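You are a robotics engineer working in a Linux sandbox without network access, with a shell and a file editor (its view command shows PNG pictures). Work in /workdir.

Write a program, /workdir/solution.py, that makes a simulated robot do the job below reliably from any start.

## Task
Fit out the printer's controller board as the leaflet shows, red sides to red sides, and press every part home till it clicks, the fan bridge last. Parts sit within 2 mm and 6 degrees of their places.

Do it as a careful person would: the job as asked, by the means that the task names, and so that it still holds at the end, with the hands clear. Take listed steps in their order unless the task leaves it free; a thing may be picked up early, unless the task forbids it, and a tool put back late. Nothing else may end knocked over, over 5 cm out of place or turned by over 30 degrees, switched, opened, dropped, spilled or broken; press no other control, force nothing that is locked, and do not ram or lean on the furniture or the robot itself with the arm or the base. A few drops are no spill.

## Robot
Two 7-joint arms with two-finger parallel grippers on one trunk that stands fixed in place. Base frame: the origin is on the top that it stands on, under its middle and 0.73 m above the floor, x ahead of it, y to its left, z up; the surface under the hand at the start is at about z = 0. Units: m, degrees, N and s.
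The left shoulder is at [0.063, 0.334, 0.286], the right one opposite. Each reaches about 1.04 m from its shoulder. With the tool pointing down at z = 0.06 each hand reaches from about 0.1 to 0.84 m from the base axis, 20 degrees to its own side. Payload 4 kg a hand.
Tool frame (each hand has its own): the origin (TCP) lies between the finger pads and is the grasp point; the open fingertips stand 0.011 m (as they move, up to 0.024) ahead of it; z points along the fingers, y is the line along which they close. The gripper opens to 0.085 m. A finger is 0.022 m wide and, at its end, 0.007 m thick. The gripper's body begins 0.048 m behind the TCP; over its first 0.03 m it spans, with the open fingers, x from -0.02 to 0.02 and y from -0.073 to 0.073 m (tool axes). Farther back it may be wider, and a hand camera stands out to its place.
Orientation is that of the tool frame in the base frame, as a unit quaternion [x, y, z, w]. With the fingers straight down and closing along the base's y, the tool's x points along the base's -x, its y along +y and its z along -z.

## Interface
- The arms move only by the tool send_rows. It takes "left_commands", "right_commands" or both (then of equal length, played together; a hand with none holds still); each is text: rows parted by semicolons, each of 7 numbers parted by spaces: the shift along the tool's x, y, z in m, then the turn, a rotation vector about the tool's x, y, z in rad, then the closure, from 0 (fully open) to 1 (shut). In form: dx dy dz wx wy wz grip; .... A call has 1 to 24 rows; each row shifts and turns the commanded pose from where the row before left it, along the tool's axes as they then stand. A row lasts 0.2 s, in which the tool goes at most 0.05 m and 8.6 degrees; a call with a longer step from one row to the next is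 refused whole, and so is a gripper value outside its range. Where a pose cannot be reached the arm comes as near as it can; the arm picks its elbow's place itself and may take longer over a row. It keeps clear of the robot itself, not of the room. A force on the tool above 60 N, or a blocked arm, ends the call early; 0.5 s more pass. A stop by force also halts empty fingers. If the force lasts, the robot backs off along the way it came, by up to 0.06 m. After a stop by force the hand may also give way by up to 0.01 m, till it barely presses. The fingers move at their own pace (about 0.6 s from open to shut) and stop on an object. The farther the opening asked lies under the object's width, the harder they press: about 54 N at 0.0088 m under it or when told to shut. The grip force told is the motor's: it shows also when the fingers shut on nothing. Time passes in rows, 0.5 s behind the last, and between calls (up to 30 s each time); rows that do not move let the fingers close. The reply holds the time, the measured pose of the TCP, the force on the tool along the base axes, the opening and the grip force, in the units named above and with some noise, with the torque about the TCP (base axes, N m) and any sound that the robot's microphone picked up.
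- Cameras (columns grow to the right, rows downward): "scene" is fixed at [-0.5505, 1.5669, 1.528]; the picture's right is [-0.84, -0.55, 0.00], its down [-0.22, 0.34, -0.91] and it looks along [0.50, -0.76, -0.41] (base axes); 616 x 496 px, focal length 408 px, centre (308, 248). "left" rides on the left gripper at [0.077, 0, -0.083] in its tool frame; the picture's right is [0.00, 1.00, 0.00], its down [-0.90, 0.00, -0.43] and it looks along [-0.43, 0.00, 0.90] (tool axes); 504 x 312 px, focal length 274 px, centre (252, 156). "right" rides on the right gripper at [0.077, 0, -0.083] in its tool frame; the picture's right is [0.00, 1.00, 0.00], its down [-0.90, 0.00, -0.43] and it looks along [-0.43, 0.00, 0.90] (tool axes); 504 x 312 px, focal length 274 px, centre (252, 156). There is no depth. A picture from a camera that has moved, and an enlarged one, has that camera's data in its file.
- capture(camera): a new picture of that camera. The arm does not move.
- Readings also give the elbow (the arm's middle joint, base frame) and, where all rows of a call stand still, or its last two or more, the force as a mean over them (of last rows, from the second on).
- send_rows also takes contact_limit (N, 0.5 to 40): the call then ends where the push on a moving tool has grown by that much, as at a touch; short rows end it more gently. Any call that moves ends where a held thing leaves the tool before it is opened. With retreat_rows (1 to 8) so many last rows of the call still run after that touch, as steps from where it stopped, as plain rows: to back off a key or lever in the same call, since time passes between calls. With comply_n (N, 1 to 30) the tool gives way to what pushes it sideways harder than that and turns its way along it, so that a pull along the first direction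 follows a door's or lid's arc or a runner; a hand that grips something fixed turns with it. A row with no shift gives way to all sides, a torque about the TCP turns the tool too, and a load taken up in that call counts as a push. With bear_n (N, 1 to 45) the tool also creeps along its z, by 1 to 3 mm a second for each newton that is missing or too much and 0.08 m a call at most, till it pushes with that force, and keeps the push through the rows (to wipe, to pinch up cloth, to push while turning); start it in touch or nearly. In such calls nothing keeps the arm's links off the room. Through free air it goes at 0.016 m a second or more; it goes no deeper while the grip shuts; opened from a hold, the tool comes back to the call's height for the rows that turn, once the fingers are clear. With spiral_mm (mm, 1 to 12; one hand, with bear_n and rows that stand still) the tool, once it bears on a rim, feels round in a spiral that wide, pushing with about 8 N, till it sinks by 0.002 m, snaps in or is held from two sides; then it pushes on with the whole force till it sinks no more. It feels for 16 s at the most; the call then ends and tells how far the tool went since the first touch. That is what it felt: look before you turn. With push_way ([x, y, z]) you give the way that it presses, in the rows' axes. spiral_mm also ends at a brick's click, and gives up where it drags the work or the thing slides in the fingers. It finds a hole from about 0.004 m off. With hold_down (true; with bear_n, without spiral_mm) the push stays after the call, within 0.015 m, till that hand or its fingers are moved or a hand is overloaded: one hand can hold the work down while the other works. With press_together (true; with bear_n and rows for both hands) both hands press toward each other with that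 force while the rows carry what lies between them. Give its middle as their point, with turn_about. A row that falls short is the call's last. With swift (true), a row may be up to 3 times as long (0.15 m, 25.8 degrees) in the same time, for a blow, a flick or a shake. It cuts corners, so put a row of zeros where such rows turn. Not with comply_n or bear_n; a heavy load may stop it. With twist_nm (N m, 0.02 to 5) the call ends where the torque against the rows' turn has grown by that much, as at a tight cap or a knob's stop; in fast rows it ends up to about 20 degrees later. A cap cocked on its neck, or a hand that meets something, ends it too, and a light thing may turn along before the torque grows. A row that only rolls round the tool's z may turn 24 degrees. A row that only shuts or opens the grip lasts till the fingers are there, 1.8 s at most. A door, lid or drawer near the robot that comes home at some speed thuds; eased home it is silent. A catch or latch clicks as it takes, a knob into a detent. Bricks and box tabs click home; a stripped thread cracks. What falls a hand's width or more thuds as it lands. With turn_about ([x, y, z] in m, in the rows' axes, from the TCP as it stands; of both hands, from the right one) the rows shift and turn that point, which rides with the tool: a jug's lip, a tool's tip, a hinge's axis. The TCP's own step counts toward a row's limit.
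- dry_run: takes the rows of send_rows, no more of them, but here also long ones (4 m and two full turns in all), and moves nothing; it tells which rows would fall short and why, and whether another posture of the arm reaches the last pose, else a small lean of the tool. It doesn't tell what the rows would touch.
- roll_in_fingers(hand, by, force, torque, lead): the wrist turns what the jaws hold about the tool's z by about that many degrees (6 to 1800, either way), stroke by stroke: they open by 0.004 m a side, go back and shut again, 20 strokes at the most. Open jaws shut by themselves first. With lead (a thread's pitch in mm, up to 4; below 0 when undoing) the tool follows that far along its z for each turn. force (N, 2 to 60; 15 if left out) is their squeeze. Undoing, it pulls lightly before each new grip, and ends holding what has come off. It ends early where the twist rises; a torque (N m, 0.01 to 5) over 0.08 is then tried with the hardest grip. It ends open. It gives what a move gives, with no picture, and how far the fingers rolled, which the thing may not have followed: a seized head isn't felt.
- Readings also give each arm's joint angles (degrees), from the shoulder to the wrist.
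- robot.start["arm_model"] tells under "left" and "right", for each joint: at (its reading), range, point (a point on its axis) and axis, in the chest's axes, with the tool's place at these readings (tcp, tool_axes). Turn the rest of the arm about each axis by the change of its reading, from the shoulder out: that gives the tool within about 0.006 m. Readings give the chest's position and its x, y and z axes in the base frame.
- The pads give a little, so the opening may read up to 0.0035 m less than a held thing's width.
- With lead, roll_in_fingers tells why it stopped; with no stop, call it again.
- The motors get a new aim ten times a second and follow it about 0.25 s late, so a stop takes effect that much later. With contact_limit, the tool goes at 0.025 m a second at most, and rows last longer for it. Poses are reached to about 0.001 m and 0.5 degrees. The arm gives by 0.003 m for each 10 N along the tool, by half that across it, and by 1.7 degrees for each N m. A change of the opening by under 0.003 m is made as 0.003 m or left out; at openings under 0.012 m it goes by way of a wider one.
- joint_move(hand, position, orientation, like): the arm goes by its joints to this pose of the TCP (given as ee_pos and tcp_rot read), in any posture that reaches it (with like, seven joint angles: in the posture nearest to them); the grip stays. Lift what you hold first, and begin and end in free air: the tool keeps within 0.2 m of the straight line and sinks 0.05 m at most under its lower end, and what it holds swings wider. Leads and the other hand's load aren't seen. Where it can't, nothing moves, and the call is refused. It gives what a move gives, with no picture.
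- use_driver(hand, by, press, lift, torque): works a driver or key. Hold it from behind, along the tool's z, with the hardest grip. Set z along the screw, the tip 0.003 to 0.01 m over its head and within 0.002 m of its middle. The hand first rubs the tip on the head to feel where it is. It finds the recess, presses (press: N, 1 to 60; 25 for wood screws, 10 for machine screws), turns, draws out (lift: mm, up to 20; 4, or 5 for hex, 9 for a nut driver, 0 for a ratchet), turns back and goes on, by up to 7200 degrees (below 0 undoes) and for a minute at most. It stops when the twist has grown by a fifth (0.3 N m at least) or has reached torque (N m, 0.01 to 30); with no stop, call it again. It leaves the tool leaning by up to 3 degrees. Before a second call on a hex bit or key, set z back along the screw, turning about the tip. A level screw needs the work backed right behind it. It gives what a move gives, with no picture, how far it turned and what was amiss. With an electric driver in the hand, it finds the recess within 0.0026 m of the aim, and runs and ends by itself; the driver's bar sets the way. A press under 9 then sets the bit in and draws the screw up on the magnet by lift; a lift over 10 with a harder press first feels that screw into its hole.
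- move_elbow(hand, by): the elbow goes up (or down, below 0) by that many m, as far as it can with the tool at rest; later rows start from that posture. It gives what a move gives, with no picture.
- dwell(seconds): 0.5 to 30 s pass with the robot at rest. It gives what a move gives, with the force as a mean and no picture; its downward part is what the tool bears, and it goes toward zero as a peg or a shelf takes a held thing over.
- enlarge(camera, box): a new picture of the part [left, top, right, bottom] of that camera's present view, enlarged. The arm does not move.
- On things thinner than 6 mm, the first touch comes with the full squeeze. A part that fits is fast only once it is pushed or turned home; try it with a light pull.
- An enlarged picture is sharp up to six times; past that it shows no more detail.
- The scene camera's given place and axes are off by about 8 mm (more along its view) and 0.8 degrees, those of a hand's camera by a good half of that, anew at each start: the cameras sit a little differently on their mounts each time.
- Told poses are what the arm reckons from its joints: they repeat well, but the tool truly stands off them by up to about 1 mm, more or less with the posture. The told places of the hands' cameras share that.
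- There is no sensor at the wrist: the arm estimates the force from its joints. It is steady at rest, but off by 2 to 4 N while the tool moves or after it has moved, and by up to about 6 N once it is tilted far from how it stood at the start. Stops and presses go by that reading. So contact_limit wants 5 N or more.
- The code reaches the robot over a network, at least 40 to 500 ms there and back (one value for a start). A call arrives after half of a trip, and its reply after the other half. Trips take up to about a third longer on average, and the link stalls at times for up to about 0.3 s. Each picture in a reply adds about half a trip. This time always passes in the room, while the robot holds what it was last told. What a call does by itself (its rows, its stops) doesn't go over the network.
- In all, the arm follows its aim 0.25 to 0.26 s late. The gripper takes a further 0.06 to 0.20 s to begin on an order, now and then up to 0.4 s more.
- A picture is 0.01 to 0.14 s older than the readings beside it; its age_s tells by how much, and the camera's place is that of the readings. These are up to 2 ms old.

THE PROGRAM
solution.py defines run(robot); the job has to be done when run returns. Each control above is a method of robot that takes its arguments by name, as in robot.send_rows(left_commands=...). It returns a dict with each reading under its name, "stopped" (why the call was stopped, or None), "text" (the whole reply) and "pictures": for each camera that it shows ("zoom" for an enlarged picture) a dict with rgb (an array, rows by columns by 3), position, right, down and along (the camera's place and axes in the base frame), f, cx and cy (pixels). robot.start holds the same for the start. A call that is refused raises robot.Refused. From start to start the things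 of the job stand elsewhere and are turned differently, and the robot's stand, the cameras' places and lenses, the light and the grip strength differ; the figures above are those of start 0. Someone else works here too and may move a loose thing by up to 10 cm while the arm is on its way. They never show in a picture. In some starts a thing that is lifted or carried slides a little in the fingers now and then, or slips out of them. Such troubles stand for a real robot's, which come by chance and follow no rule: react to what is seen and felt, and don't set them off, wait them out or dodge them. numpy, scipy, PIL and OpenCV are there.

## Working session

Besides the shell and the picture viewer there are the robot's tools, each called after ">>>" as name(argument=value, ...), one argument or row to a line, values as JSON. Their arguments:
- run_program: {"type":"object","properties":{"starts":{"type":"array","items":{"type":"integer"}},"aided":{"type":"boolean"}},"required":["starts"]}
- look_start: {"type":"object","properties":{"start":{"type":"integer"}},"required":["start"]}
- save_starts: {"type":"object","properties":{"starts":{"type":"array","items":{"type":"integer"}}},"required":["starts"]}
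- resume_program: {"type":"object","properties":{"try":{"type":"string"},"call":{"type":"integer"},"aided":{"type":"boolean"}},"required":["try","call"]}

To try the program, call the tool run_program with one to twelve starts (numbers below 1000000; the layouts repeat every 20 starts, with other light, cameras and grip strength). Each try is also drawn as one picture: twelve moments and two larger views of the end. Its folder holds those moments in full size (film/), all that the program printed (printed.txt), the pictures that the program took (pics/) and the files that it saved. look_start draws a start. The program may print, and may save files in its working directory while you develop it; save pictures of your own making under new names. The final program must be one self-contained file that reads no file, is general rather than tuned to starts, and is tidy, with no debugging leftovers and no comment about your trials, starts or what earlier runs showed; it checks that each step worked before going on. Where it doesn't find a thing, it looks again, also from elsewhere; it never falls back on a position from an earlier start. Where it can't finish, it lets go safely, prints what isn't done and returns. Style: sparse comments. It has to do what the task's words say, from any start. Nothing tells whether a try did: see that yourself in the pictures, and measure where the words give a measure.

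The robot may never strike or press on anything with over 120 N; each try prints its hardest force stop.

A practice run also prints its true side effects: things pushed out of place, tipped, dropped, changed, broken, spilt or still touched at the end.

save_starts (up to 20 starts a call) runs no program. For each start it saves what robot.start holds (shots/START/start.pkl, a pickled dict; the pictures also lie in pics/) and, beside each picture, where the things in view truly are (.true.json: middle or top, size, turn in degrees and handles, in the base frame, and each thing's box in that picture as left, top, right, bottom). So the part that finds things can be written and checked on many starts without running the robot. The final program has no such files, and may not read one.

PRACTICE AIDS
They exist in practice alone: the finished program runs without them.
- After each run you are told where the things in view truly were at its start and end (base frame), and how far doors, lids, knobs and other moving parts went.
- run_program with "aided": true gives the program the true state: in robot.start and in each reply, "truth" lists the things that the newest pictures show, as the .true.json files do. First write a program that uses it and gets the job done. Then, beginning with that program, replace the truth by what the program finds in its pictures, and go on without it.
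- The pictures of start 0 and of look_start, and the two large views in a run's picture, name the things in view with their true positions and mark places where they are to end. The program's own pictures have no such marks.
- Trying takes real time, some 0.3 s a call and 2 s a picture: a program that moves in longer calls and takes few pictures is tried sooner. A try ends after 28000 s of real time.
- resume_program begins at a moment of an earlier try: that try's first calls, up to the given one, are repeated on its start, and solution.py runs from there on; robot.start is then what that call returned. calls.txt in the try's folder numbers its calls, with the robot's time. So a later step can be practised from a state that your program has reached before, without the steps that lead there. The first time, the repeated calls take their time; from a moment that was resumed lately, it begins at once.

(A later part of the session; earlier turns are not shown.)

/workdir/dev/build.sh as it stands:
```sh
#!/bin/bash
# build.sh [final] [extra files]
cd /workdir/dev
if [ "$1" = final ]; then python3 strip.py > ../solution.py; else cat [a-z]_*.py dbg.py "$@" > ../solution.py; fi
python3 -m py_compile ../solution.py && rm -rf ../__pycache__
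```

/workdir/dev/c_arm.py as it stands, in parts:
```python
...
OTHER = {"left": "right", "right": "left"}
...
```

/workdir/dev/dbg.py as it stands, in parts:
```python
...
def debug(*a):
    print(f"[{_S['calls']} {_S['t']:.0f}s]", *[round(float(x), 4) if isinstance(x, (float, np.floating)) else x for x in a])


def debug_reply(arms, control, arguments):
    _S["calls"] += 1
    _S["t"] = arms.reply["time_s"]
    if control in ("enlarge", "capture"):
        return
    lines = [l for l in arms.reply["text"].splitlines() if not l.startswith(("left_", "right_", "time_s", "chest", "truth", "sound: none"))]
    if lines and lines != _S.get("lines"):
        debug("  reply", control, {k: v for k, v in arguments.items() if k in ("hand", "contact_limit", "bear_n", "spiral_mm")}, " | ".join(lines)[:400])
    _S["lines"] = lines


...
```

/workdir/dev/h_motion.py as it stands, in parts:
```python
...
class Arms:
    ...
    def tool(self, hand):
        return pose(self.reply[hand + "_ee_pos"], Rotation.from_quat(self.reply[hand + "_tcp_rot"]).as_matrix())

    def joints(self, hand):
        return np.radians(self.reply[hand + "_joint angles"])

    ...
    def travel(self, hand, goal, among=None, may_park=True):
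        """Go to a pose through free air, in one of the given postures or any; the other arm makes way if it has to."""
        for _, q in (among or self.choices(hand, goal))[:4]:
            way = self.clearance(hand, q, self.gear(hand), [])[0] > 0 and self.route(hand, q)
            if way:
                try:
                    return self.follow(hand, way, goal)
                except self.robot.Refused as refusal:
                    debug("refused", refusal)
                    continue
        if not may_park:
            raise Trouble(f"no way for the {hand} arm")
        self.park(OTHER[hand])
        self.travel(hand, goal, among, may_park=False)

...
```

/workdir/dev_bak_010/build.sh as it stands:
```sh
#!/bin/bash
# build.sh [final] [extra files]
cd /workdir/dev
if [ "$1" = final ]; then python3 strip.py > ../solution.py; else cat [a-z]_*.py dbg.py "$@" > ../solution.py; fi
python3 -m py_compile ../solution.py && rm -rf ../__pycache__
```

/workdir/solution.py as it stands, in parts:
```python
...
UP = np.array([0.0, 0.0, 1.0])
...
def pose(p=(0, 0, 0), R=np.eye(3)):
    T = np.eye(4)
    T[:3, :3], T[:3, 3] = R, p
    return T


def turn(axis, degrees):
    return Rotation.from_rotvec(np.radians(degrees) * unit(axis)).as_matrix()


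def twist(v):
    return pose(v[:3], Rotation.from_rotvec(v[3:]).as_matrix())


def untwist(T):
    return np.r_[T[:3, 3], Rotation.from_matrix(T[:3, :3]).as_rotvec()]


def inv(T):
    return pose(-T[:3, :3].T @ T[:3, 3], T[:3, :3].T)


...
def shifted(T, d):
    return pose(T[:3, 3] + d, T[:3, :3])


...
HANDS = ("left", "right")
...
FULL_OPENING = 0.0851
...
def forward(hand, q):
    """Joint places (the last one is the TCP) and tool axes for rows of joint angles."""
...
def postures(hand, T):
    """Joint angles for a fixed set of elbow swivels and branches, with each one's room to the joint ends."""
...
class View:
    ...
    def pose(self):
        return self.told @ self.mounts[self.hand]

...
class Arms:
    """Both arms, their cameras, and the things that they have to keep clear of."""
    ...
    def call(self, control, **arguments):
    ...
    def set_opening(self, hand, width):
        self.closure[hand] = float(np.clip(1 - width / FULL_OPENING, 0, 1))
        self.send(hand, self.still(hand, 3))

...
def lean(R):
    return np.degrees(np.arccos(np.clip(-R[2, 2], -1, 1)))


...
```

```bash
cd /workdir && cat dev/g_find.py dev/j_look.py
```

```text
# ---------------------------------------------------------------- finding the things of the job

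REACHES = (2, 1.6, 1.2, 1, 0.8, 0.6, 0.45, 0.3)
ANY_TURN = Rotation.random(1500, random_state=1).as_matrix()
SPOT_HUES = {"red": ("blue driver", "gold driver", "red fuse", "relay"), "gold": ("blue driver", "gold driver", "relay", "stick"),
             "green": ("gold driver", "plug"), "blue": ("blue driver", "blue fuse"), "purple": ("blue driver",)}


@functools.cache
def resting_turns(shape):
    """For each broad face of a shape's hull, the turns in which the shape lies on it."""
    hull = ConvexHull(shape.corners)
    corners, normals = shape.corners[hull.simplices], hull.equations[:, :3]
    areas = np.linalg.norm(np.cross(corners[:, 1] - corners[:, 0], corners[:, 2] - corners[:, 0]), axis=1) / 2
    areas, faces = (normals @ normals.T > 0.999) @ areas, []
    for i in np.argsort(-areas):
        if areas[i] > 10 * MM ** 2 and all(normals[i] @ n < 0.985 for n in faces):
            faces.append(normals[i])
    faces = [n for n in faces if np.abs(n).max() > 0.95]
    return [np.array([turn(UP, yaw) @ Rotation.align_vectors(-UP, n)[0].as_matrix() for yaw in range(0, 360, 12)]) for n in faces]


def placed(turns, local, points):
    """Poses with the given turns that put a point of the shape at the given points."""
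    poses = np.tile(np.eye(4), (len(turns), 1, 1))
    poses[:, :3, :3], poses[:, :3, 3] = turns, points - turns @ local
    return poses


def resting(shape, low=-0.0005, high=0.024):
    def settle(poses):
        lowest = (poses[:, 2, :3] @ shape.corners.T).min(1) + poses[:, 2, 3]
        poses[:, 2, 3] += np.clip(lowest, low, high) - lowest
        return poses
    return settle


def showing(views, point, radius=0.008):
    """The views in which a point is well inside and not behind a finger."""
    return [v for v in views if v.inside(v.project(point), radius * v.f / np.linalg.norm(point - v.pose[:3, 3])) and not v.hidden(point[None])[0]]


def guesses(shape, point, hue, scans, random):
    """Poses, lying on a face or at any slant, in which a shape would explain a coloured spot and what is round it."""
    tinted = np.array([c == hue or (c, hue) == ("pin", "gold") for c in shape.colours])
    local = np.average((shape.lo + shape.hi)[tinted] / 2, 0, np.prod(shape.hi - shape.lo, 1)[tinted]) if tinted.any() else shape.middle
    settle, found = resting(shape), []
    for turns in resting_turns(shape):
        seeds = placed(np.tile(turns, (12, 1, 1)), local, point + random.normal(0, 0.003, (12 * len(turns), 3)))
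        seeds[::2] = resting(shape, 0, 0)(seeds[::2])
        poses, scores = search(shape, settle(seeds), scans, [(12, 12, 2.5, 7), (5, 20, 1.6, 4), (3, 24, 0.7, 3)], random, LEVEL + [0, 0, 1, 0, 0, 0], settle=settle)
        found += zip(scores[:2], poses)
    seeds = placed(ANY_TURN, local, point + random.normal(0, 0.002, (len(ANY_TURN), 3)))
    poses, scores = search(shape, settle(seeds), scans, [(50, 12, 3, 14), (24, 20, 2, 9), (12, 24, 1.2, 5), (8, 24, 0.6, 3)], random, settle=settle)
    return sorted(found + list(zip(scores[:4], poses)), key=lambda f: -f[0])


def refine(shape, poses, scans, others=(), wander=0.6):
    """Edge fit from several poses; gives the best pose, its edge support and its colour score for each view."""
    results = []
    for T in poses:
        T, support = fit_edges(shape, T, [s.view for s in scans], REACHES, others=others, wander=wander)
        results.append((T, support, np.mean([s.score(shape, T[None], 0.3, 400)[0] for s in scans])))
    return max(results, key=lambda r: merit(*r[1:]))


def merit(support, score):
    return 300 * support + score


def nearby(things, point, reach=0.03):
    return [(t.shape, t.pose) for t in things if t.shape.distance(apply(inv(t.pose), point[None]))[0] < reach]


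def identify(names, point, hue, scans, things, random):
    """The part, of those named, that is best seen at a spot: name, pose, edge support, colour score."""
    tries = {name: guesses(SHAPES[name], point, hue, scans, random) for name in names}
    best, results = max(found[0][0] for found in tries.values()), []
    for name, found in tries.items():
        poses = [T for score, T in found[:8] if score > best - 0.25 * abs(best) - 30 * len(scans)]
        if poses:
            results.append((name, *refine(SHAPES[name], poses, scans, nearby(things, point))))
    debug("  ", [(r[0], round(float(r[2]), 2), round(r[3])) for r in results])
    return max(results, key=lambda r: merit(*r[2:]))


def bench_grid(board, z, cell):
    x, y = np.meshgrid(np.arange(-0.08, 0.5, cell), board.pose[1, 3] + np.arange(-0.4, 0.4, cell), indexing="ij")
    return np.dstack([x, y, np.full_like(x, z)])


def from_above(scan, image, grid):
    pixels = (scan.cells(scan.view.project(grid)) - 0.5).astype(np.float32)
    return cv2.remap(image.astype(np.float32), pixels[..., 0], pixels[..., 1], cv2.INTER_LINEAR)


def find_spots(scans, board):
    """Coloured spots that the known things do not explain, as (strength, point, hue); the strongest first."""
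    grids, heat = np.array([bench_grid(board, z, 0.002) for z in (0.005, 0.013, 0.021, 0.032)]), 0
    for scan in scans:
        extra = [np.maximum(scan.member[COLOURS.index(c)] - np.maximum(scan.known, scan.member[COLOURS.index("orange")]), 0) for c in SPOT_HUES]
        heat = heat + np.array([[cv2.GaussianBlur(from_above(scan, image, grid), (0, 0), 1.5) for grid in grids] for image in extra]) ** 2
    spots = []
    while len(spots) < 40 and heat.max() > 0.12:
        k, *cell = np.unravel_index(heat.argmax(), heat.shape)
        spots.append((heat.max(), grids[tuple(cell)], list(SPOT_HUES)[k]))
        heat[k] *= np.linalg.norm(grids[0, ..., :2] - spots[-1][1][:2], axis=2) > 0.014
    return spots


def find_parts(spots, zooms, things, random):
    """The parts that explain the spots, given the enlargements taken at each stance; the surest first."""
    found = []
    for strength, point, hue in spots:
        known = things + [t for _, t in found]
        views = [min(some, key=lambda v: np.abs(v.project(point) / v.size - 0.5).max()) for some in (showing(z, point, 0.012) for z in zooms) if some]
        scans = [Scan(view, known, point) for view in views]
        left = sum(scan.unexplained(point, hue) for scan in scans)
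        if left < 0.25:
            continue
        debug("spot", point, hue, round(float(strength), 2), round(float(left), 2), len(scans))
        name, T, support, score = identify(SPOT_HUES[hue], point, hue, scans, known, random)
        if support > 0.5 and merit(support, score) > 170:
            found.append((merit(support, score), Thing(name, SHAPES[name], T)))
    return [thing for _, thing in sorted(found, key=lambda f: -f[0])]


def level_poses(xs, ys, yaws, base=np.eye(3)):
    return np.array([pose((x, y, 0), R) for R in [turn(UP, yaw) @ base for yaw in yaws] for x in xs for y in ys])


def find_board(view, random):
    seeds = level_poses(np.arange(0.14, 0.42, 0.008), np.arange(-0.3, 0.5, 0.008), (-100, -90, -80))
    poses, scores = search(BOARD, seeds, [Scan(view)], [(40, 20, 4, 4), (10, 30, 2, 2), (4, 30, 1, 1)], random, LEVEL, 300)
    debug("board", poses[0][:3, 3], scores[0])
    return Thing("board", BOARD, poses[0]) if scores[0] > 500 else None


def calibrate(board, views, random):
    """Find the board's pose together with the way each camera sits on its hand."""
    for view in views:
        seeds = np.array([shifted(board.pose, (x * MM, y * MM, 0)) for x in range(-22, 23, 2) for y in range(-22, 23, 2)])
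        T = search(BOARD, seeds, [Scan(view)], [(6, 20, 2, 1), (3, 24, 1, 0.5), (2, 24, 0.5, 0.2)], random, LEVEL, 1200)[0][0]
        view.nudge = untwist(inv(view.pose) @ board.pose @ inv(T) @ view.pose)
    board.pose, support = fit_edges(BOARD, board.pose, views, (2, 2, 1.5, 1.5, 1, 1, 1, 0.7, 0.7, 0.5, 0.5, 0.4, 0.3, 0.3), (20, 20, 0.5, 0.1, 0.1, 5), wander=0.4, calibrate=True)
    return support


def find_leaflet(scans, board):
    """Its foot is a long step from table to paper behind the board; its ends are steps along its leaning face."""
    def steps(T, along, across, axis):
        grid, total = apply(T, along[:, None] + across), 0
        for scan in scans:
            image = from_above(scan, np.log(scan.rgb.max(2) + 20), grid)
            image[(image == 0) | scan.view.hidden(grid.reshape(-1, 3)).reshape(image.shape)] = np.nan
            rise = np.nan_to_num(image[4:] - image[:-4])
            total = total + np.clip(rise, -0.3, 0.3).mean(1)
        return along[2:-2, axis], cv2.blur(total, (1, 3)).ravel()

    tries = []
    for yaw in range(-8, 9, 2):
        T = pose(board.pose[:3, 3], turn(UP, yaw))
        x, rise = steps(T, np.arange(0.09, 0.28, 0.002)[:, None] * [1, 0, 0], np.arange(-0.17, 0.17, 0.005)[:, None] * [0, 1, 0], 0)
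        tries.append((rise.max(), T @ pose((x[rise.argmax()], 0, 0), turn((0, 1, 0), 20))))
    T = max(tries, key=lambda t: t[0])[1]
    y, rise = steps(T, np.arange(-0.31, 0.31, 0.002)[:, None] * [0, 1, 0], np.arange(0.005, 0.08, 0.004)[:, None] * UP, 1)
    return Thing("leaflet", LEAFLET, shifted(T @ pose((0, y[(rise[:-210] - rise[210:]).argmax()] + 0.21, 0)), (-0.003, 0, 0)))


def find_holders(scans, board, random):
    holders = []
    seeds = level_poses(np.arange(0.05, 0.42, 0.025), board.pose[1, 3] + np.arange(-0.4, 0.401, 0.025), range(0, 180, 20))
    for _ in HOLDERS:
        poses, scores = search(HOLDERS[0], seeds, scans, [(20, 20, 10, 8), (6, 30, 4, 4), (3, 30, 1.5, 1.5)], random, LEVEL, 200)
        if scores[0] < 2000:
            break
        near = [s.view for s in scans]
        fits = [(*fit_edges(shape, poses[0] @ pose(R=turn(UP, yaw)), near, (4, 3, 2, 1.5, 1, 0.7), (5, 5, 0.1, 0.1, 0.1, 5)), shape)
                for shape in HOLDERS for yaw in (0, 180)]
        T, _, shape = max(fits, key=lambda f: f[1])
        debug("holder", scores[0], [round(f[1], 2) for f in fits])
        holders.append(Thing("holder", shape, T))
        for scan in scans:
            scan.add(shape, T)
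    return holders


def find_bridge(scans, board):
    """The fan is a dark ring between a lighter hub and a lighter frame; the deck's edges tell which way it points."""
    grid, r = bench_grid(board, 0.043, 0.002), np.hypot(*np.indices((25, 25)) - 12) * 2
    zones = [np.float32(zone / zone.sum()) for zone in ((r > 10) & (r < 17), r < 6.5, (r > 19.5) & (r < 24))]
    heat = 0
    for scan in scans:
        level = np.log(scan.rgb.max(2) + 20)
        valid = cv2.erode(from_above(scan, scan.depth > (0.045 - scan.eye[2]) / np.minimum(scan.rays[..., 2], -0.01), grid), np.uint8(r < 20)) > 0.9
        image = from_above(scan, level, grid)
        ring, hub, rim = (cv2.filter2D(image, -1, zone) for zone in zones)
        spread = np.sqrt(np.maximum(cv2.filter2D(image ** 2, -1, zones[0]) - ring ** 2, 0))
        heat = heat + valid * np.maximum(np.minimum(hub, rim) - ring - 0.4 * spread, 0)
    heat, best = cv2.GaussianBlur(heat, (0, 0), 0.8), (None, 0.0)
    for _ in range(3):
        point = grid[np.unravel_index(heat.argmax(), heat.shape)]
        views = showing([s.view for s in scans], point, 0.015)
        if heat.max() > 0.05 and views:
            tries = [fit_edges(SHAPES["bridge"], pose(point * [1, 1, 0], turn(UP, yaw)), views, (4, 3, 2, 1), (3, 3, 1, 0.3, 0.3, 8)) for yaw in range(0, 180, 8)]
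            result = fit_edges(SHAPES["bridge"], max(tries, key=lambda t: t[1])[0], views, REACHES, (3, 3, 3, 3, 3, 3))
            debug("fan", point, heat.max(), len(views), result[1])
            best = max(best, result, key=lambda b: b[1])
        heat = heat * (np.linalg.norm(grid - point, axis=2) > 0.02)
    if best[1] < 0.45:
        return []
    for scan in scans:
        scan.add(SHAPES["bridge"], best[0])
    return [Thing("bridge", SHAPES["bridge"], best[0])]


# ---------------------------------------------------------------- looking

class Lost(Trouble):
    """A part is not where it was thought to be."""


AROUND = range(0, 360, 45)


class Eyes(Arms):
    """Keeps the list of things true by looking at them."""

    def zoom(self, hand, low, high):
        return self.call("enlarge", camera=hand, box=[*map(float, low), *map(float, high)])["pictures"]["zoom"]

    def pixel(self, hand, point):
        x, y, z = apply(inv(self.tool(hand) @ CAMERA @ self.mount[hand]), point)
        return PICTURE / 2 + FOCAL * np.array([x, y]) / max(z, 0.01), z

    def picture(self, hand, point, size):
        """An enlargement in which a thing of that size at that point fits."""
        centre, depth = self.pixel(hand, point)
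        half = PICTURE / 2 / np.clip(PICTURE[1] * depth / (FOCAL * size), 1, 6)
        centre = np.clip(centre, half, PICTURE - half)
        return View(self, hand, self.zoom(hand, centre - half, centre + half))

    def panorama(self, hand):
        """The whole view at twice the size."""
        tiles = [[self.zoom(hand, PICTURE / 2 * (u, v), PICTURE / 2 * (u + 1, v + 1)) for u in (0, 1)] for v in (0, 1)]
        return View(self, hand, {**tiles[0][0], "rgb": np.vstack([np.hstack([t["rgb"] for t in row]) for row in tiles])})

    def rest(self):
        self.call("dwell", seconds=0.6)

    def vantages(self, hand, point, azimuths, lean, distances, subject=None):
        """Places from which a hand's camera has a point in sight, as (cost, azimuth, tool pose, posture); the cheapest first."""
        found = []
        for azimuth, distance in itertools.product(azimuths, distances):
            eye = (view_pose(point, distance, azimuth, lean) @ CAMERA)[:3, 3]
            sight = chain(eye, point + 0.06 * unit(eye - point), 12, 0.01)
            if any(a == azimuth for _, a, _, _ in found) or ball_gap(sight, np.r_[TRUNK, COLUMNS, self.balls(OTHER[hand])[:-7]]) < 0:
                continue
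            if any(t.shape.cast(apply(inv(t.pose), eye), ((point - eye) @ t.pose[:3, :3])[None]).min() < 1 - 0.012 / distance for t in self.standing(subject)):
                continue
            for roll in range(0, 360, 90):
                T = view_pose(point, distance, azimuth, lean, roll)
                for cost, q in self.choices(hand, T)[:1]:
                    if ball_gap(sight[2:], arm_balls(hand, q, np.zeros((0, 4)))[0, :13]) > 0:
                        found.append((cost + 20 * distance, azimuth, T, q))
        return sorted(found, key=lambda f: f[0])

    def face(self, hand, point, azimuths, lean, distances, subject=None):
        """Turn a hand's camera on a point; gives the azimuth it looks from, or None."""
        for cost, azimuth, T, q in self.vantages(hand, point, azimuths, lean, distances, subject)[:3]:
            way = self.route(hand, q)
            if way:
                try:
                    self.follow(hand, way, T)
                except self.robot.Refused:
                    continue
                self.rest()
                return azimuth
        return None

    def visit(self, stances):
        for hand, T in stances:
            self.park(OTHER[hand])
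            if self.choices(hand, T):
                self.travel(hand, T)
                self.rest()
                yield hand

    def overview(self, attempt):
        """Stances from which the hands together see the whole bench; later attempts look from elsewhere."""
        stances, y = [], self.board.pose[1, 3]
        for hand in HANDS[::-1]:
            if attempt == 0:
                stances += [(hand, view_pose((x, y + dy * SIDE[hand], 0), 0.48, roll=roll)) for x, dy, roll in ((0.25, 0.2, 0), (0.22, 0.12, 180))]
                continue
            self.park(hand)
            for x, dy in ((0.12, 0.02), (0.34, 0.05), (0.34, 0.28), (0.12, 0.28)):
                point = np.array([x, y + dy * SIDE[hand], 0.05])
                some = self.vantages(hand, point, np.add(AROUND, 15 * attempt), 25, (0.36, 0.45))
                stances += [(hand, some[self.random.integers(len(some))][2])] if some else []
        return stances

    def set_up(self):
        """Find the board, the leaflet and the way the cameras sit, and then all the rest."""
        wall = Thing("wall", WALL, pose((0.385, 1.2, 0), turn((0, 1, 0), 20)))
        self.things = [wall, Thing("robot", FEET, np.eye(4)), Thing("robot", MAST, np.eye(4))]
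        for hand in HANDS:
            self.move(hand, shifted(self.tool(hand), UP * max(0.37 - self.tool(hand)[2, 3], 0)), 0.04)
        for hand in self.visit([(h, view_pose((0.24, y, 0), 0.5)) for h, y in (("right", 0.1), ("right", -0.1), ("left", 0.3), ("left", 0.1))]):
            self.board = find_board(View(self, hand, self.call("capture", camera=hand)["pictures"][hand]), self.random)
            if self.board:
                break
        else:
            raise Trouble("the board is not to be seen")
        centre, far, near = self.board.middle, [], []
        self.things += [self.board, Thing("neighbours", NEIGHBOURS, pose((0, centre[1] - 0.46, 0)))]
        cover = Thing("cover", Shape([block("any", 230, 0, 250, 500, 0, 50)]), pose((0, centre[1], 0)))
        self.things.append(cover)
        for hand in HANDS[::-1]:
            far += [self.panorama(hand) for _ in self.visit([s for s in self.overview(0) if s[0] == hand])]
            for azimuths, lean in (((90, 45, 135), 35), ((0, 180), 25), ((270, 315, 225), 35), ((45, 225), 30), ((135, 315), 30)):
                if self.face(hand, centre, azimuths, lean, (0.24, 0.32, 0.4), cover) is not None:
                    near.append(self.picture(hand, centre, 0.14))
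        self.things.remove(cover)
        support = calibrate(self.board, near + far, self.random)
        debug("calibrated", len(near), len(far), support, self.board.pose[:3, 3], [untwist(m) * 1000 for m in self.mount.values()])
        if support < 0.5:
            raise Trouble("the board does not look as it should")
        wall.pose[1, 3] = self.board.pose[1, 3] - 0.35
        self.things.append(find_leaflet([Scan(view, [self.board]) for view in far], self.board))
        self.survey(0, far)

    def survey(self, attempt, views=None):
        """Find the holders and the loose parts anew."""
        for hand in HANDS:
            self.set_opening(hand, FULL_OPENING)
        stances = self.overview(attempt)
        views = views or [self.panorama(hand) for hand in self.visit(stances)]
        fixed = [t for t in self.things if not t.loose and t.name != "holder"]
        scans = [Scan(view, fixed) for view in views]
        holders = find_holders(scans, self.board, self.random)
        big = max(holders, [t for t in self.things if t.name == "holder"], key=len) + find_bridge(scans, self.board)
        spots, zooms = find_spots(scans, self.board), []
        self.things = fixed + big
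        for hand in self.visit(stances[::-1]):
            zooms.append([])
            for _, point, _ in spots:
                if (np.abs(self.pixel(hand, point)[0] / PICTURE - 0.5) < 0.48).all() and not showing(zooms[-1], point, 0.025):
                    zooms[-1].append(self.picture(hand, point, 0.05))
        for part in find_parts(spots, zooms, self.things, self.random):
            if sum(t.name == part.name for t in self.things) < sum(seat[0] == part.name for seat in SEATS):
                self.things.append(part)
        debug_survey(self, views)

    def locate(self, part, views, anew=False, wander=0.6):
        """Fit a part's pose, starting from where it is thought to be; gives the pose and the edge support."""
        shape, point, others = part.shape, part.middle, self.standing(part)
        views = showing(views, point, 0.004) or views
        if part.name == "bridge":
            return fit_edges(shape, part.pose, views, (4, 3) + REACHES, (3, 3, 3, 5, 5, 5), nearby(others, point, 0.1), wander)
        scans = [Scan(view, [t for t in others if t.name != "wall"], point) for view in views]
        stages = [(12, 16, 2.5, 10), (6, 20, 1.5, 5), (3, 24, 0.6, 2)]
        poses = [part.pose, *search(shape, np.tile(part.pose, (12, 1, 1)), scans, stages, self.random)[0]]
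        if anew:
            poses += [T for _, T in guesses(shape, point, None, scans, self.random)[:5]]
        T, support, _ = refine(shape, poses, scans, nearby(others, point), wander)
        if part.name not in KEYED and angle(T, part.pose) > 90:
            T = T @ HALF_TURN
        return T, support

    def inspect(self, part):
        """Look at a part from near by and from two sides, and place it and its neighbours anew."""
        point, views, azimuths = part.middle, [], AROUND
        for hand in sorted(HANDS, key=lambda h: (0.2 - point[1]) * SIDE[h]):
            while len(views) < 2:
                self.park(OTHER[hand])
                self.set_opening(hand, FULL_OPENING)
                azimuth = self.face(hand, point, azimuths, 30, np.array([0.22, 0.3, 0.38]) + 0.5 * part.shape.radius, part)
                if azimuth is None:
                    break
                views.append(self.picture(hand, point, 0.035 + 1.7 * part.shape.radius))
                azimuths = [a for a in azimuths if 80 < (a - azimuth) % 360 < 280]
        T, support = self.locate(part, views, anew=True) if views else (None, 0)
        debug_fit("inspect", part, T, support, views)
        if support < 0.55:
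            raise Lost(f"the {part.name} is not where it was")
        part.pose, part.views = T, views
        for other in self.standing(part):
            if other.loose and other.name != "bridge" and len(showing(views, other.middle, 0.006)) == 2:
                T, support = self.locate(other, views)
                other.pose = T if support > 0.6 else other.pose

    def register(self, view):
        """Shift a view so that it has the board just where it is known to be."""
        T, support = fit_edges(BOARD, self.board.pose, [view], REACHES, (2, 2, 2, 0.15, 0.15, 0.15), [(t.shape, t.pose) for t in self.things if t.name in SHAPES])
        debug("register", view.hand, round(float(support), 2), (T[:3, 3] - self.board.pose[:3, 3]) / MM)
        if support > 0.35:
            view.told = self.board.pose @ inv(T) @ view.told
        return view
```

```bash
cd /workdir && cut -c1-330 runs/010_start0/printed.txt | tail -40; echo; tail -12 runs/010_start0/calls.txt | cut -c1-400; ls runs/010_start0; cp -r dev dev_bak_010
```

```text
[65 120s] holder 12979.3668 [np.float64(0.45), np.float64(0.66), np.float64(0.48), np.float64(0.48)]
[65 120s] fan [0.384 0.121 0.043] 1.1328 4 0.653
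[65 120s] fan [0.284 0.183 0.043] 0.3371 4 0.2785
[65 120s] fan [0.284 0.159 0.043] 0.318 4 0.2543
[112 176s] spot [0.124 0.071 0.013] green 3.79 3.94 4
[112 176s]    [('plug', 0.85, 226)]
[112 176s] spot [0.344 0.377 0.032] gold 3.29 2.82 3
[112 176s]    [('stick', 0.93, 124)]
[112 176s] spot [0.068 0.223 0.013] blue 2.76 3.49 4
[112 176s]    [('blue driver', 0.73, 109), ('blue fuse', 0.31, 50)]
[112 176s] spot [0.328 0.287 0.005] blue 2.74 3.55 4
[112 176s]    [('blue driver', 0.73, 111), ('blue fuse', 0.39, 43)]
[112 176s] spot [0.328 0.121 0.005] red 2.41 3.1 4
[112 176s]    [('red fuse', 0.78, 60)]
[112 176s] spot [0.272 0.421 0.013] blue 2.4 2.71 3
[112 176s]    [('blue driver', 0.7, 88), ('blue fuse', 0.41, 75)]
[112 176s] spot [0.302 0.071 0.013] red 2.36 2.8 4
[112 176s]    [('relay', 0.8, 197)]
[112 176s] spot [0.174 0.171 0.013] blue 1.94 2.28 4
[112 176s]    [('blue fuse', 0.86, 88)]
[112 176s] spot [0.08  0.423 0.013] gold 1.74 2.44 3
[112 176s]    [('gold driver', 0.57, 114), ('stick', 0.43, 43)]
[112 176s] #1 survey [('leaflet', [552, 175, 107], 20), ('holder', [285, -15, 8], 0), ('holder', [289, 379, 8], 0), ('bridge', [384, 122, 21], 0), ('plug', [125, 74, 7], 89), ('relay', [308, 60, 9], 90), ('stick', [344, 379, 27], 0), ('blue fuse', [177, 173, 2], 87), ('blue driver', [319, 284, 8], 104), ('blue driver', [67, 215,
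[114 195s]   reply send_rows {} left joints allow a turn about the tool's z of: [300.0, -110.0]
[118 202s]   reply send_rows {} left joints allow a turn about the tool's z of: [360.0, -110.0]
[121 217s] #2 inspect blue driver 0.85 change [ 0.022  0.122  0.018 -0.092 -0.497  0.018]
[121 217s] plan blue driver [0.067 0.215 0.007] 6.2 right 0.0203 0.0293 1.8278 True
[123 225s]   reply send_rows {} right joints allow a turn about the tool's z of: [310.0, -40.0]
[126 234s]   reply send_rows {} right joints allow a turn about the tool's z of: [130.0, -30.0]
[127 234s] #3 pick blue driver 0.76 change [ 0.1    0.004 -0.004  0.083 -0.12   0.038]
[129 236s]   reply send_rows {} right joints allow a turn about the tool's z of: [130.0, -40.0]
[130 238s]   reply send_rows {} right joints allow a turn about the tool's z of: [130.0, -30.0]
[131 239s]   reply send_rows {} right joints allow a turn about the tool's z of: [130.0, -40.0]
[133 243s] grip right 0.0203 0.0205 15.8
[134 245s]   reply send_rows {} right joints allow a turn about the tool's z of: [130.0, -30.0]
[136 247s] #4 held blue driver 0.81 change [0.333 0.035 1.164 0.659 0.244 0.244]
[136 247s] meeting 88 12 [0.302 0.011 0.108]
[136 247s] refused it found no way there; nothing moved
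[136 247s] refused it found no way there; nothing moved
TROUBLE no way for the right arm

125 232.4 s joint_move
126 233.8 s send_rows
127 233.9 s enlarge
128 235.2 s send_rows
129 236.4 s send_rows
130 237.6 s send_rows
131 238.8 s send_rows
132 241.6 s send_rows
133 243.1 s send_rows
134 244.9 s send_rows
135 246.7 s send_rows
136 246.8 s enlarge
calls.txt
f001_survey.jpg
f002.pkl
f002_inspect.jpg
f003.pkl
f003_pick.jpg
f004.pkl
f004_held.jpg
film
film.png
pics
printed.txt
solution.py
things001.pkl
```

```bash
cd /workdir && python3 - <<'E'
import re
s=open('dev/dbg.py').read()
s=s.replace('''"truth", "sound: none"))]''','''"truth", "sound: none", "left joints allow", "right joints allow"))]''')
open('dev/dbg.py','w').write(s)
s=open('dev/h_motion.py').read()
s=s.replace('''                    debug("refused", refusal)
''','''                    debug("refused", refusal, hand, np.degrees(self.joints(hand)), [np.degrees(w) for w in way], self.tool(hand)[:3, 3], goal[:3, 3], goal[:3, 2], np.degrees(self.joints(OTHER[hand])))
''')
open('dev/h_motion.py','w').write(s)
E
dev/build.sh
```

```text
(no output)
```

>>> run_program(
  starts=[0,4],
)

```text
start 0: the program ran to its end; ended at 247 s after 138 calls; force stops 0; side effects: ctl driver2 is still touched; picture: runs/011_start0/film.png
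truly, at the start (base frame, m): blue motor driver middle [0.276, 0.426, 0.012], turned -137.0 degrees; blue motor driver middle [0.319, 0.285, 0.007], turned -169.0 degrees; red fuse middle [0.329, 0.118, 0.01], turned 119.0 degrees; grey relay middle [0.308, 0.061, 0.008], turned -91.0 degrees; memory stick middle [0.344, 0.379, 0.028], turned -92.0 degrees; fan bridge middle [0.384, 0.122, 0.022], turned -88.0 degrees; controller leaflet middle [0.529, 0.175, 0.133], turned -90.0 degrees; driver holder middle [0.289, 0.38, 0.008], turned -92.0 degrees; fuse holder middle [0.285, -0.015, 0.008], turned -90.0 degrees
truly, at the end (base frame, m): blue motor driver middle [0.276, 0.426, 0.012], turned -137.0 degrees; blue motor driver middle [0.319, 0.285, 0.007], turned -169.0 degrees; blue motor driver middle [0.067, 0.212, 0.079], turned -86.0 degrees; blue fuse middle [0.177, 0.174, 0.002], turned -72.0 degrees; memory stick middle [0.344, 0.379, 0.028], turned -92.0 degrees; fan bridge middle [0.384, 0.122, 0.022], turned -88.0 degrees; driver holder middle [0.289, 0.38, 0.008], turned -92.0 degrees; fuse holder middle [0.285, -0.015, 0.008], turned -90.0 degrees
185 0.043] 0.3216 4 0.2731
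[65 120s] fan [0.284 0.159 0.043] 0.2977 4 0.2403
[112 176s] spot [0.124 0.071 0.013] green 3.78 3.94 4
[112 176s]    [('plug', 0.84, 216)]
[112 176s] spot [0.344 0.377 0.032] gold 3.26 2.81 3
[112 176s]    [('stick', 0.94, 123)]
[112 176s] spot [0.068 0.223 0.013] blue 2.8 3.47 4
[112 176s]    [('blue driver', 0.74, 101), ('blue fuse', 0.34, 49)]
[112 176s] spot [0.328 0.287 0.005] blue 2.77 3.54 4
[112 176s]    [('blue driver', 0.72, 102), ('blue fuse', 0.31, 38)]
[112 176s] spot [0.328 0.121 0.005] red 2.49 3.1 4
[112 176s]    [('red fuse', 0.78, 53)]
[112 176s] spot [0.302 0.071 0.013] red 2.43 2.82 4
[112 176s]    [('relay', 0.75, 169)]
[112 176s] spot [0.272 0.421 0.013] blue 2.39 2.7 3
[112 176s]    [('blue driver', 0.71, 75), ('blue fuse', 0.43, 68)]
[112 176s] spot [0.174 0.171 0.013] blue 1.95 2.27 4
[112 176s]    [('blue fuse', 0.87, 86)]
[112 176s] spot [0.08  0.423 0.013] gold 1.78 2.44 3
[112 176s]    [('gold driver', 0.55, 101), ('stick', 0.4, 42)]
[112 176s] #1 survey [('leaflet', [552, 175, 107], 20), ('holder', [285, -15, 8], 0), ('holder', [289, 379, 8], 0), ('bridge', [384, 122, 21], 0), ('plug', [126, 74, 7], 89), ('stick', [344, 379, 27], 0), ('relay', [308, 60, 8], 90), ('blue fuse', [178, 173, 2], 87), ('blue driver', [67, 215, 7], 104), ('blue driver', [319, 285, 8], 104), ('blue driver', [277, 425, 13], 100), ('red fuse', [330, 118, 10], 180), ('gold driver', [72, 421, 7], 104)]
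[121 217s] #2 inspect blue driver 0.86 change [ 0.265  0.382  0.006 -0.128 -0.531  0.123]
[121 217s] plan blue driver [0.067 0.215 0.007] 6.2 right 0.0203 0.0293 1.8399 True
[127 234s] #3 pick blue driver 0.76 change [-0.109  0.159  0.105  0.099 -0.124  0.015]
[133 243s] grip right 0.0203 0.0205 15.8
[136 246s] #4 held blue driver 0.81 change [ 2.735 -0.075  1.129  0.241  2.895 -0.141]
[136 246s] meeting 97 12 [0.302 0.011 0.108]
[136 246s] refused it found no way there; nothing moved right [ 64.8  48.3 -43.4  86.5  37.4  58.  156.2] [array([ 33.377,  22.87 ,   0.   , 140.261,  70.925, -28.551, 143.875])] [0.068 0.201 0.105] [ 0.3   -0.003  0.126] [ 0.089  0.6   -0.795] [-42.8   5.4   4.1  96.6  -0.6  78.2 136.9]
[136 246s] refused it found no way there; nothing moved right [ 64.8  48.3 -43.4  86.5  37.4  58.  156.2] [array([ 33.377,  22.87 ,   0.   , 140.261,  70.925, -28.551, 143.875])] [0.068 0.201 0.105] [ 0.3   -0.003  0.126] [ 0.089  0.6   -0.795] [-42.8   5.4   4.1  96.6  -0.6  78.2 136.9]
TROUBLE no way for the right arm

start 4: the program ran to its end; ended at 334 s after 172 calls; force stops 0; side effects: ctl driver1 is still touched; picture: runs/011_start4/film.png
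truly, at the start (base frame, m): blue motor driver middle [0.316, 0.38, 0.007], turned 137.0 degrees; red fuse middle [0.288, -0.012, 0.009], turned 0.0 degrees; blue fuse middle [0.317, -0.017, 0.002], turned 19.0 degrees; memory stick middle [0.341, 0.243, 0.028], turned -99.0 degrees; fan bridge middle [0.367, 0.06, 0.022], turned -93.0 degrees; controller leaflet middle [0.518, 0.078, 0.133], turned -90.0 degrees; fuse holder middle [0.285, -0.115, 0.008], turned -90.0 degrees; driver holder middle [0.286, 0.251, 0.008], turned -99.0 degrees; gearbox leaflet middle [0.731, 0.095, 0.133], turned 90.0 degrees
truly, at the end (base frame, m): blue motor driver middle [0.448, 0.393, 0.185], turned 95.0 degrees; blue motor driver middle [0.316, 0.38, 0.007], turned 137.0 degrees; fan bridge middle [0.367, 0.06, 0.022], turned -93.0 degrees; feed knob middle [0.28, -0.505, 0.087], turned -90.0 degrees; extruder cover middle [0.28, -0.505, 0.072], turned -90.0 degrees; black thumb nut middle [0.28, -0.466, 0.083], turned -90.0 degrees; extruder leaflet middle [0.528, -0.505, 0.133], turned -90.0 degrees; red scrap tray middle [0.3, -0.695, 0.012], turned -90.0 degrees; controller leaflet middle [0.518, 0.078, 0.133], turned -90.0 degrees; gearbox leaflet middle [0.731, 0.095, 0.133], turned 90.0 degrees
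no way there; nothing moved left [138.6 -30.7 139.  126.  -18.4  42.4 -73.8] [array([ 73.659,  21.218,  40.243, 127.038, -22.835,  39.554,  72.566])] [0.349 0.207 0.138] [0.287 0.116 0.12 ] [-0.019 -0.003 -1.   ] [-43.9   5.1   2.8  96.9  -0.3  77.8 -43.4]
[163 329s] refused it found no way there; nothing moved left [138.6 -30.7 139.  126.  -18.4  42.4 -73.8] [array([ 90.13 ,  29.507,  65.723, 127.494, -38.576,  47.449,  91.044])] [0.349 0.207 0.138] [0.287 0.116 0.12 ] [-0.019 -0.003 -1.   ] [-43.9   5.1   2.8  96.9  -0.3  77.8 -43.4]
[163 329s] refused it found no way there; nothing moved left [138.6 -30.7 139.  126.  -18.4  42.4 -73.8] [array([ 42.179,  18.457,   0.   , 125.976,  -1.482,  36.275,  48.789])] [0.349 0.207 0.138] [0.287 0.116 0.12 ] [-0.019 -0.003 -1.   ] [-43.9   5.1   2.8  96.9  -0.3  77.8 -43.4]
[164 333s] refused it found no way there; nothing moved left [137.9  -2.2 148.5 132.5   7.9  19.8 -90. ] [array([148.18 ,  -2.223, 159.517, 132.442,   5.681,  19.426, -87.412]), array([100.049,  -5.186,  84.795, 101.16 , 111.393, -17.023, -67.825]), array([ 90.142,  29.524,  65.679, 127.446, 141.426, -47.464, -89.03 ])] [0.436 0.39  0.209] [0.287 0.116 0.12 ] [-0.019 -0.003 -1.   ] [-43.9   5.1   2.8  96.9  -0.3  77.8 -43.4]
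[164 333s] refused it found no way there; nothing moved left [137.9  -2.2 148.5 132.5   7.9  19.8 -90. ] [array([ 73.659,  21.218,  40.243, 127.038, -22.835,  39.554,  72.566])] [0.436 0.39  0.209] [0.287 0.116 0.12 ] [-0.019 -0.003 -1.   ] [-43.9   5.1   2.8  96.9  -0.3  77.8 -43.4]
[164 333s] refused it found no way there; nothing moved left [137.9  -2.2 148.5 132.5   7.9  19.8 -90. ] [array([ 90.13 ,  29.507,  65.723, 127.494, -38.576,  47.449,  91.044])] [0.436 0.39  0.209] [0.287 0.116 0.12 ] [-0.019 -0.003 -1.   ] [-43.9   5.1   2.8  96.9  -0.3  77.8 -43.4]
[164 333s] refused it found no way there; nothing moved left [137.9  -2.2 148.5 132.5   7.9  19.8 -90. ] [array([ 42.179,  18.457,   0.   , 125.976,  -1.482,  36.275,  48.789])] [0.436 0.39  0.209] [0.287 0.116 0.12 ] [-0.019 -0.003 -1.   ] [-43.9   5.1   2.8  96.9  -0.3  77.8 -43.4]
[164 333s] refused it found no way there; nothing moved left [137.9  -2.2 148.5 132.5   7.9  19.8 -90. ] [array([103.901,   7.089,  81.698, 120.808,  91.254, -20.246, -90.263]), array([ 90.142,  29.524,  65.679, 127.446, 141.426, -47.464, -89.03 ])] [0.436 0.39  0.209] [0.287 0.116 0.12 ] [-0.019 -0.003 -1.   ] [-43.9   5.1   2.8  96.9  -0.3  77.8 -43.4]
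TROUBLE no way for the left arm
```

```bash
cd /workdir && mkdir -p probes && cat > probes/p1.py <<'E'

def run(robot):
    a = Arms(robot)
    hand = "left"
    T0, q0 = a.tool(hand), a.joints(hand)
    print("start", T0[:3,3], np.degrees(q0))
    def jm(T, q=None):
        kw = {} if q is None else {"like": np.degrees(q).tolist()}
        try:
            a.call("joint_move", hand=hand, position=T[:3, 3].tolist(), orientation=Rotation.from_matrix(T[:3, :3]).as_quat().tolist(), **kw)
            return "ok " + str(np.degrees(a.joints(hand)).round())
        except robot.Refused as e:
            return "REFUSED " + str(e)[:40]
    qg = np.radians([73.659,  21.218,  40.243, 127.038, -22.835,  39.554,  72.566])
    P, R = forward(hand, qg)
    G = pose(P[0,-1], R[0])
    for name, T, like in [("nolike", G, False), ("z+5", shifted(G, (0,0,.05)), True), ("z+10", shifted(G, (0,0,.1)), True), ("z+20", shifted(G, (0,0,.2)), True), ("y-5", shifted(G, (0,-.05,0)), True),
                          ("yaw90", G@pose(R=turn(UP,90)), True), ("yaw-90", G@pose(R=turn(UP,-90)), True), ("yaw180", G@pose(R=turn(UP,180)), True)]:
        qs, room = postures(hand, T)
        i = np.argmin(np.abs(qs - qg).sum(1) + 100*(room<3))
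        r = jm(T, qs[i] if like else None)
        print(name, np.degrees(qs[i]).round(), r)
        if r.startswith("ok"):
            r2 = jm(G, qg)
            print("    then goal", r2)
            print("    back", jm(T0, q0))
E
cat dev/[a-j]_*.py dev/dbg.py probes/p1.py > solution.py
```

```text
(no output)
```

>>> resume_program(
  try="011_start4",
  call=163,
)

```text
start 4: the program crashed; ended at 329 s after 0 calls; force stops 0; side effects: ctl driver1 is still touched; picture: runs/012_start4/film.png
truly, at the start (base frame, m): blue motor driver middle [0.316, 0.38, 0.007], turned 137.0 degrees; red fuse middle [0.288, -0.012, 0.009], turned 0.0 degrees; blue fuse middle [0.317, -0.017, 0.002], turned 19.0 degrees; memory stick middle [0.341, 0.243, 0.028], turned -99.0 degrees; fan bridge middle [0.367, 0.06, 0.022], turned -93.0 degrees; controller leaflet middle [0.518, 0.078, 0.133], turned -90.0 degrees; fuse holder middle [0.285, -0.115, 0.008], turned -90.0 degrees; driver holder middle [0.286, 0.251, 0.008], turned -99.0 degrees; gearbox leaflet middle [0.731, 0.095, 0.133], turned 90.0 degrees
truly, at the end (base frame, m): blue motor driver middle [0.316, 0.38, 0.007], turned 137.0 degrees; fan bridge middle [0.367, 0.06, 0.022], turned -93.0 degrees; controller leaflet middle [0.518, 0.078, 0.133], turned -90.0 degrees; feed knob middle [0.28, -0.505, 0.087], turned -90.0 degrees; extruder cover middle [0.28, -0.505, 0.072], turned -90.0 degrees; black thumb nut middle [0.28, -0.466, 0.083], turned -90.0 degrees; extruder leaflet middle [0.528, -0.505, 0.133], turned -90.0 degrees; red scrap tray middle [0.3, -0.695, 0.012], turned -90.0 degrees; fuse holder middle [0.285, -0.115, 0.008], turned -90.0 degrees; gearbox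 leaflet middle [0.731, 0.095, 0.133], turned 90.0 degrees
Traceback (most recent call last):
  File "solution.py", line 1331, in run
    a = Arms(robot)
  File "solution.py", line 797, in __init__
    self.gain = {h: white_balance(robot.start["pictures"][h]["rgb"]) for h in HANDS}
                                  ~~~~~~~~~~~~~~~~~~~~~~~^^^
KeyError: 'left'
```

```bash
cd /workdir && sed -i 's/    a = Arms(robot)/    robot.start["pictures"] = {h: robot.capture(camera=h)["pictures"][h] for h in HANDS}\n    a = Arms(robot)/' probes/p1.py && cat dev/[a-j]_*.py dev/dbg.py probes/p1.py > solution.py
```

```text
(no output)
```

>>> resume_program(
  try="011_start4",
  call=163,
)

```text
start 4: the program ran to its end; ended at 332 s after 10 calls; force stops 0; side effects: ctl driver1 is still touched; picture: runs/013_start4/film.png
truly, at the start (base frame, m): blue motor driver middle [0.316, 0.38, 0.007], turned 137.0 degrees; red fuse middle [0.288, -0.012, 0.009], turned 0.0 degrees; blue fuse middle [0.317, -0.017, 0.002], turned 19.0 degrees; memory stick middle [0.341, 0.243, 0.028], turned -99.0 degrees; fan bridge middle [0.367, 0.06, 0.022], turned -93.0 degrees; controller leaflet middle [0.518, 0.078, 0.133], turned -90.0 degrees; fuse holder middle [0.285, -0.115, 0.008], turned -90.0 degrees; driver holder middle [0.286, 0.251, 0.008], turned -99.0 degrees; gearbox leaflet middle [0.731, 0.095, 0.133], turned 90.0 degrees
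truly, at the end (base frame, m): blue motor driver middle [0.346, 0.192, 0.116], turned 95.0 degrees; blue fuse middle [0.317, -0.017, 0.002], turned 19.0 degrees; grey relay middle [0.147, 0.044, 0.008], turned 11.0 degrees; green terminal plug middle [0.124, 0.168, 0.007], turned 7.0 degrees; memory stick middle [0.341, 0.243, 0.028], turned -99.0 degrees; fan bridge middle [0.367, 0.06, 0.022], turned -93.0 degrees; driver holder middle [0.286, 0.251, 0.008], turned -99.0 degrees; controller leaflet middle [0.518, 0.078, 0.133], turned -90.0 degrees; feed knob middle [0.28, -0.505, 0.087], turned -90.0 degrees; extruder cover middle [0.28, -0.505, 0.072], turned -90.0 degrees; black thumb nut middle [0.28, -0.466, 0.083], turned -90.0 degrees; extruder leaflet middle [0.528, -0.505, 0.133], turned -90.0 degrees; red scrap tray middle [0.3, -0.695, 0.012], turned -90.0 degrees; fuse holder middle [0.285, -0.115, 0.008], turned -90.0 degrees; gearbox leaflet middle [0.731, 0.095, 0.133], turned 90.0 degrees
start [0.349 0.207 0.138] [138.6 -30.7 139.  126.  -18.4  42.4 -73.8]
nolike [ 74.  21.  40. 127. -23.  40.  73.] REFUSED it found no way there; nothing moved
z+5 [ 85.  16.  52. 123. -18.  49.  68.] REFUSED it found no way there; nothing moved
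z+10 [100.  12.  68. 118. -14.  59.  66.] REFUSED it found no way there; nothing moved
z+20 [122.  20. 104. 104. -20.  82.  76.] REFUSED it found no way there; nothing moved
y-5 [ 75.  24.  35. 121. -22.  42.  65.] REFUSED it found no way there; nothing moved
yaw90 [ 74.  21.  40. 127. -23.  40. 163.] REFUSED it found no way there; nothing moved
yaw-90 [ 74.  21.  40. 127. -23.  40. -17.] REFUSED it found no way there; nothing moved
yaw180 [  74.   21.   40.  127.  -23.   40. -107.] REFUSED it found no way there; nothing moved
```

```bash
cd /workdir && cat > probes/p1.py <<'E'

def run(robot):
    robot.start["pictures"] = {h: robot.capture(camera=h)["pictures"][h] for h in HANDS}
    a = Arms(robot)
    hand = "left"
    a.closure[hand] = 1 - 0.0113/FULL_OPENING
    T0, q0 = a.tool(hand), a.joints(hand)
    print("start", T0, np.degrees(q0))
    def jm(T, q=None):
        kw = {} if q is None else {"like": np.degrees(q).tolist()}
        try:
            a.call("joint_move", hand=hand, position=T[:3, 3].tolist(), orientation=Rotation.from_matrix(T[:3, :3]).as_quat().tolist(), **kw)
            return "ok " + str(np.degrees(a.joints(hand)).round())
        except robot.Refused as e:
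            return "REFUSED " + str(e)[:40]
    qg = np.radians([73.659,  21.218,  40.243, 127.038, -22.835,  39.554,  72.566])
    P, R = forward(hand, qg)
    G = pose(P[0,-1], R[0])
    tests = [("z+2", shifted(T0, (0,0,.02))), ("z+10", shifted(T0, (0,0,.1))), ("y-5", shifted(T0, (0,-.05,0))), ("x-5", shifted(T0, (-.05,0,0))),
             ("pos", pose(G[:3,3], T0[:3,:3])), ("roll30", T0 @ pose(R=turn(UP, 30))), ("roll120", T0 @ pose(R=turn(UP, 120)))]
    d = untwist(inv(T0) @ G)[3:]
    tests += [(f"rot{s}", T0 @ twist(np.r_[0,0,0,d*s])) for s in (.2,.4,.6,.8,1)]
    for name, T in tests:
        r = jm(T, q0)
        print(name, round(lean(T)), r)
        if r.startswith("ok"):
            print("    back", jm(T0, q0))
E
cat dev/[a-j]_*.py dev/dbg.py probes/p1.py > solution.py
```

```text
(no output)
```

>>> resume_program(
  try="011_start4",
  call=163,
)

```text
start 4: the program ran to its end; ended at 369 s after 23 calls; force stops 0; side effects: ctl driver1 is still touched; picture: runs/014_start4/film.png
truly, at the start (base frame, m): blue motor driver middle [0.316, 0.38, 0.007], turned 137.0 degrees; red fuse middle [0.288, -0.012, 0.009], turned 0.0 degrees; blue fuse middle [0.317, -0.017, 0.002], turned 19.0 degrees; memory stick middle [0.341, 0.243, 0.028], turned -99.0 degrees; fan bridge middle [0.367, 0.06, 0.022], turned -93.0 degrees; controller leaflet middle [0.518, 0.078, 0.133], turned -90.0 degrees; fuse holder middle [0.285, -0.115, 0.008], turned -90.0 degrees; driver holder middle [0.286, 0.251, 0.008], turned -99.0 degrees; gearbox leaflet middle [0.731, 0.095, 0.133], turned 90.0 degrees
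truly, at the end (base frame, m): blue motor driver middle [0.346, 0.192, 0.115], turned 95.0 degrees; blue fuse middle [0.317, -0.017, 0.002], turned 19.0 degrees; grey relay middle [0.147, 0.044, 0.008], turned 11.0 degrees; green terminal plug middle [0.124, 0.168, 0.007], turned 7.0 degrees; memory stick middle [0.341, 0.243, 0.028], turned -99.0 degrees; fan bridge middle [0.367, 0.06, 0.022], turned -93.0 degrees; driver holder middle [0.286, 0.251, 0.008], turned -99.0 degrees; controller leaflet middle [0.518, 0.078, 0.133], turned -90.0 degrees; feed knob middle [0.28, -0.505, 0.087], turned -90.0 degrees; extruder cover middle [0.28, -0.505, 0.072], turned -90.0 degrees; black thumb nut middle [0.28, -0.466, 0.083], turned -90.0 degrees; extruder leaflet middle [0.528, -0.505, 0.133], turned -90.0 degrees; red scrap tray middle [0.3, -0.695, 0.012], turned -90.0 degrees; fuse holder middle [0.285, -0.115, 0.008], turned -90.0 degrees; gearbox leaflet middle [0.731, 0.095, 0.133], turned 90.0 degrees
start [[-0.067  0.987 -0.145  0.349]
 [ 0.844 -0.021 -0.535  0.207]
 [-0.532 -0.158 -0.832  0.138]
 [ 0.     0.     0.     1.   ]] [138.6 -30.7 139.  126.  -18.4  42.4 -73.8]
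z+2 34 ok [135. -29. 134. 125. -17.  46. -77.]
    back ok [136. -32. 136. 126. -16.  42. -77.]
z+10 34 ok [125. -19. 125. 118. -19.  61. -81.]
    back ok [136. -32. 136. 126. -16.  42. -77.]
y-5 34 ok [145. -32. 135. 126. -19.  37. -82.]
    back ok [136. -32. 135. 126. -16.  42. -77.]
x-5 34 ok [130. -29. 130. 135. -17.  38. -75.]
    back ok [137. -32. 136. 126. -16.  42. -77.]
pos 34 ok [149. -32. 131. 138. -26.  23. -80.]
    back ok [136. -32. 136. 126. -16.  41. -76.]
roll30 34 ok [131. -36. 126. 126.  -7.  40. -57.]
    back ok [136. -32. 135. 126. -16.  42. -77.]
roll120 34 ok [122. -51. 104. 126.  24.  42.  -1.]
    back ok [137. -32. 136. 126. -16.  42. -76.]
rot0.2 32 ok [135. -24. 139. 135. -31.  31. -96.]
    back ok [137. -32. 136. 126. -16.  42. -77.]
rot0.4 26 ok [ 142.  -16.  143.  141.  -43.   23. -123.]
    back ok [136. -32. 135. 126. -15.  42. -77.]
rot0.6 19 REFUSED it found no way there; nothing moved
rot0.8 9 REFUSED it found no way there; nothing moved
rot1 1 REFUSED it found no way there; nothing moved
```

```bash
cd /workdir && cat > probes/p1.py <<'E'

def run(robot):
    robot.start["pictures"] = {h: robot.capture(camera=h)["pictures"][h] for h in HANDS}
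    a = Arms(robot)
    hand = "left"
    a.closure[hand] = 1 - 0.0113/FULL_OPENING
    T0, q0 = a.tool(hand), a.joints(hand)
    def jm(T, q=None):
        kw = {} if q is None else {"like": np.degrees(q).tolist()}
        try:
            a.call("joint_move", hand=hand, position=T[:3, 3].tolist(), orientation=Rotation.from_matrix(T[:3, :3]).as_quat().tolist(), **kw)
            return "ok " + str(np.degrees(a.joints(hand)).round())
        except robot.Refused as e:
            return "REFUSED " + str(e)[:40]
    qg = np.radians([73.659,  21.218,  40.243, 127.038, -22.835,  39.554,  72.566])
    P, R = forward(hand, qg)
    G = pose(P[0,-1], R[0])
    for t in np.linspace(0.1, 1, 10):
        q = q0 + (qg - q0) * t
        P, R = forward(hand, q)
        T = pose(P[0,-1], R[0])
        print(round(t,1), np.degrees(q).round(), P[0,-1], round(lean(T)), jm(T, q))
    print("back", jm(T0, q0))
    a.set_opening(hand, 0.06)
    a.call("dwell", seconds=1)
    print("empty", jm(G, qg))
E
cat dev/[a-j]_*.py dev/dbg.py probes/p1.py > solution.py
```

```text
(no output)
```

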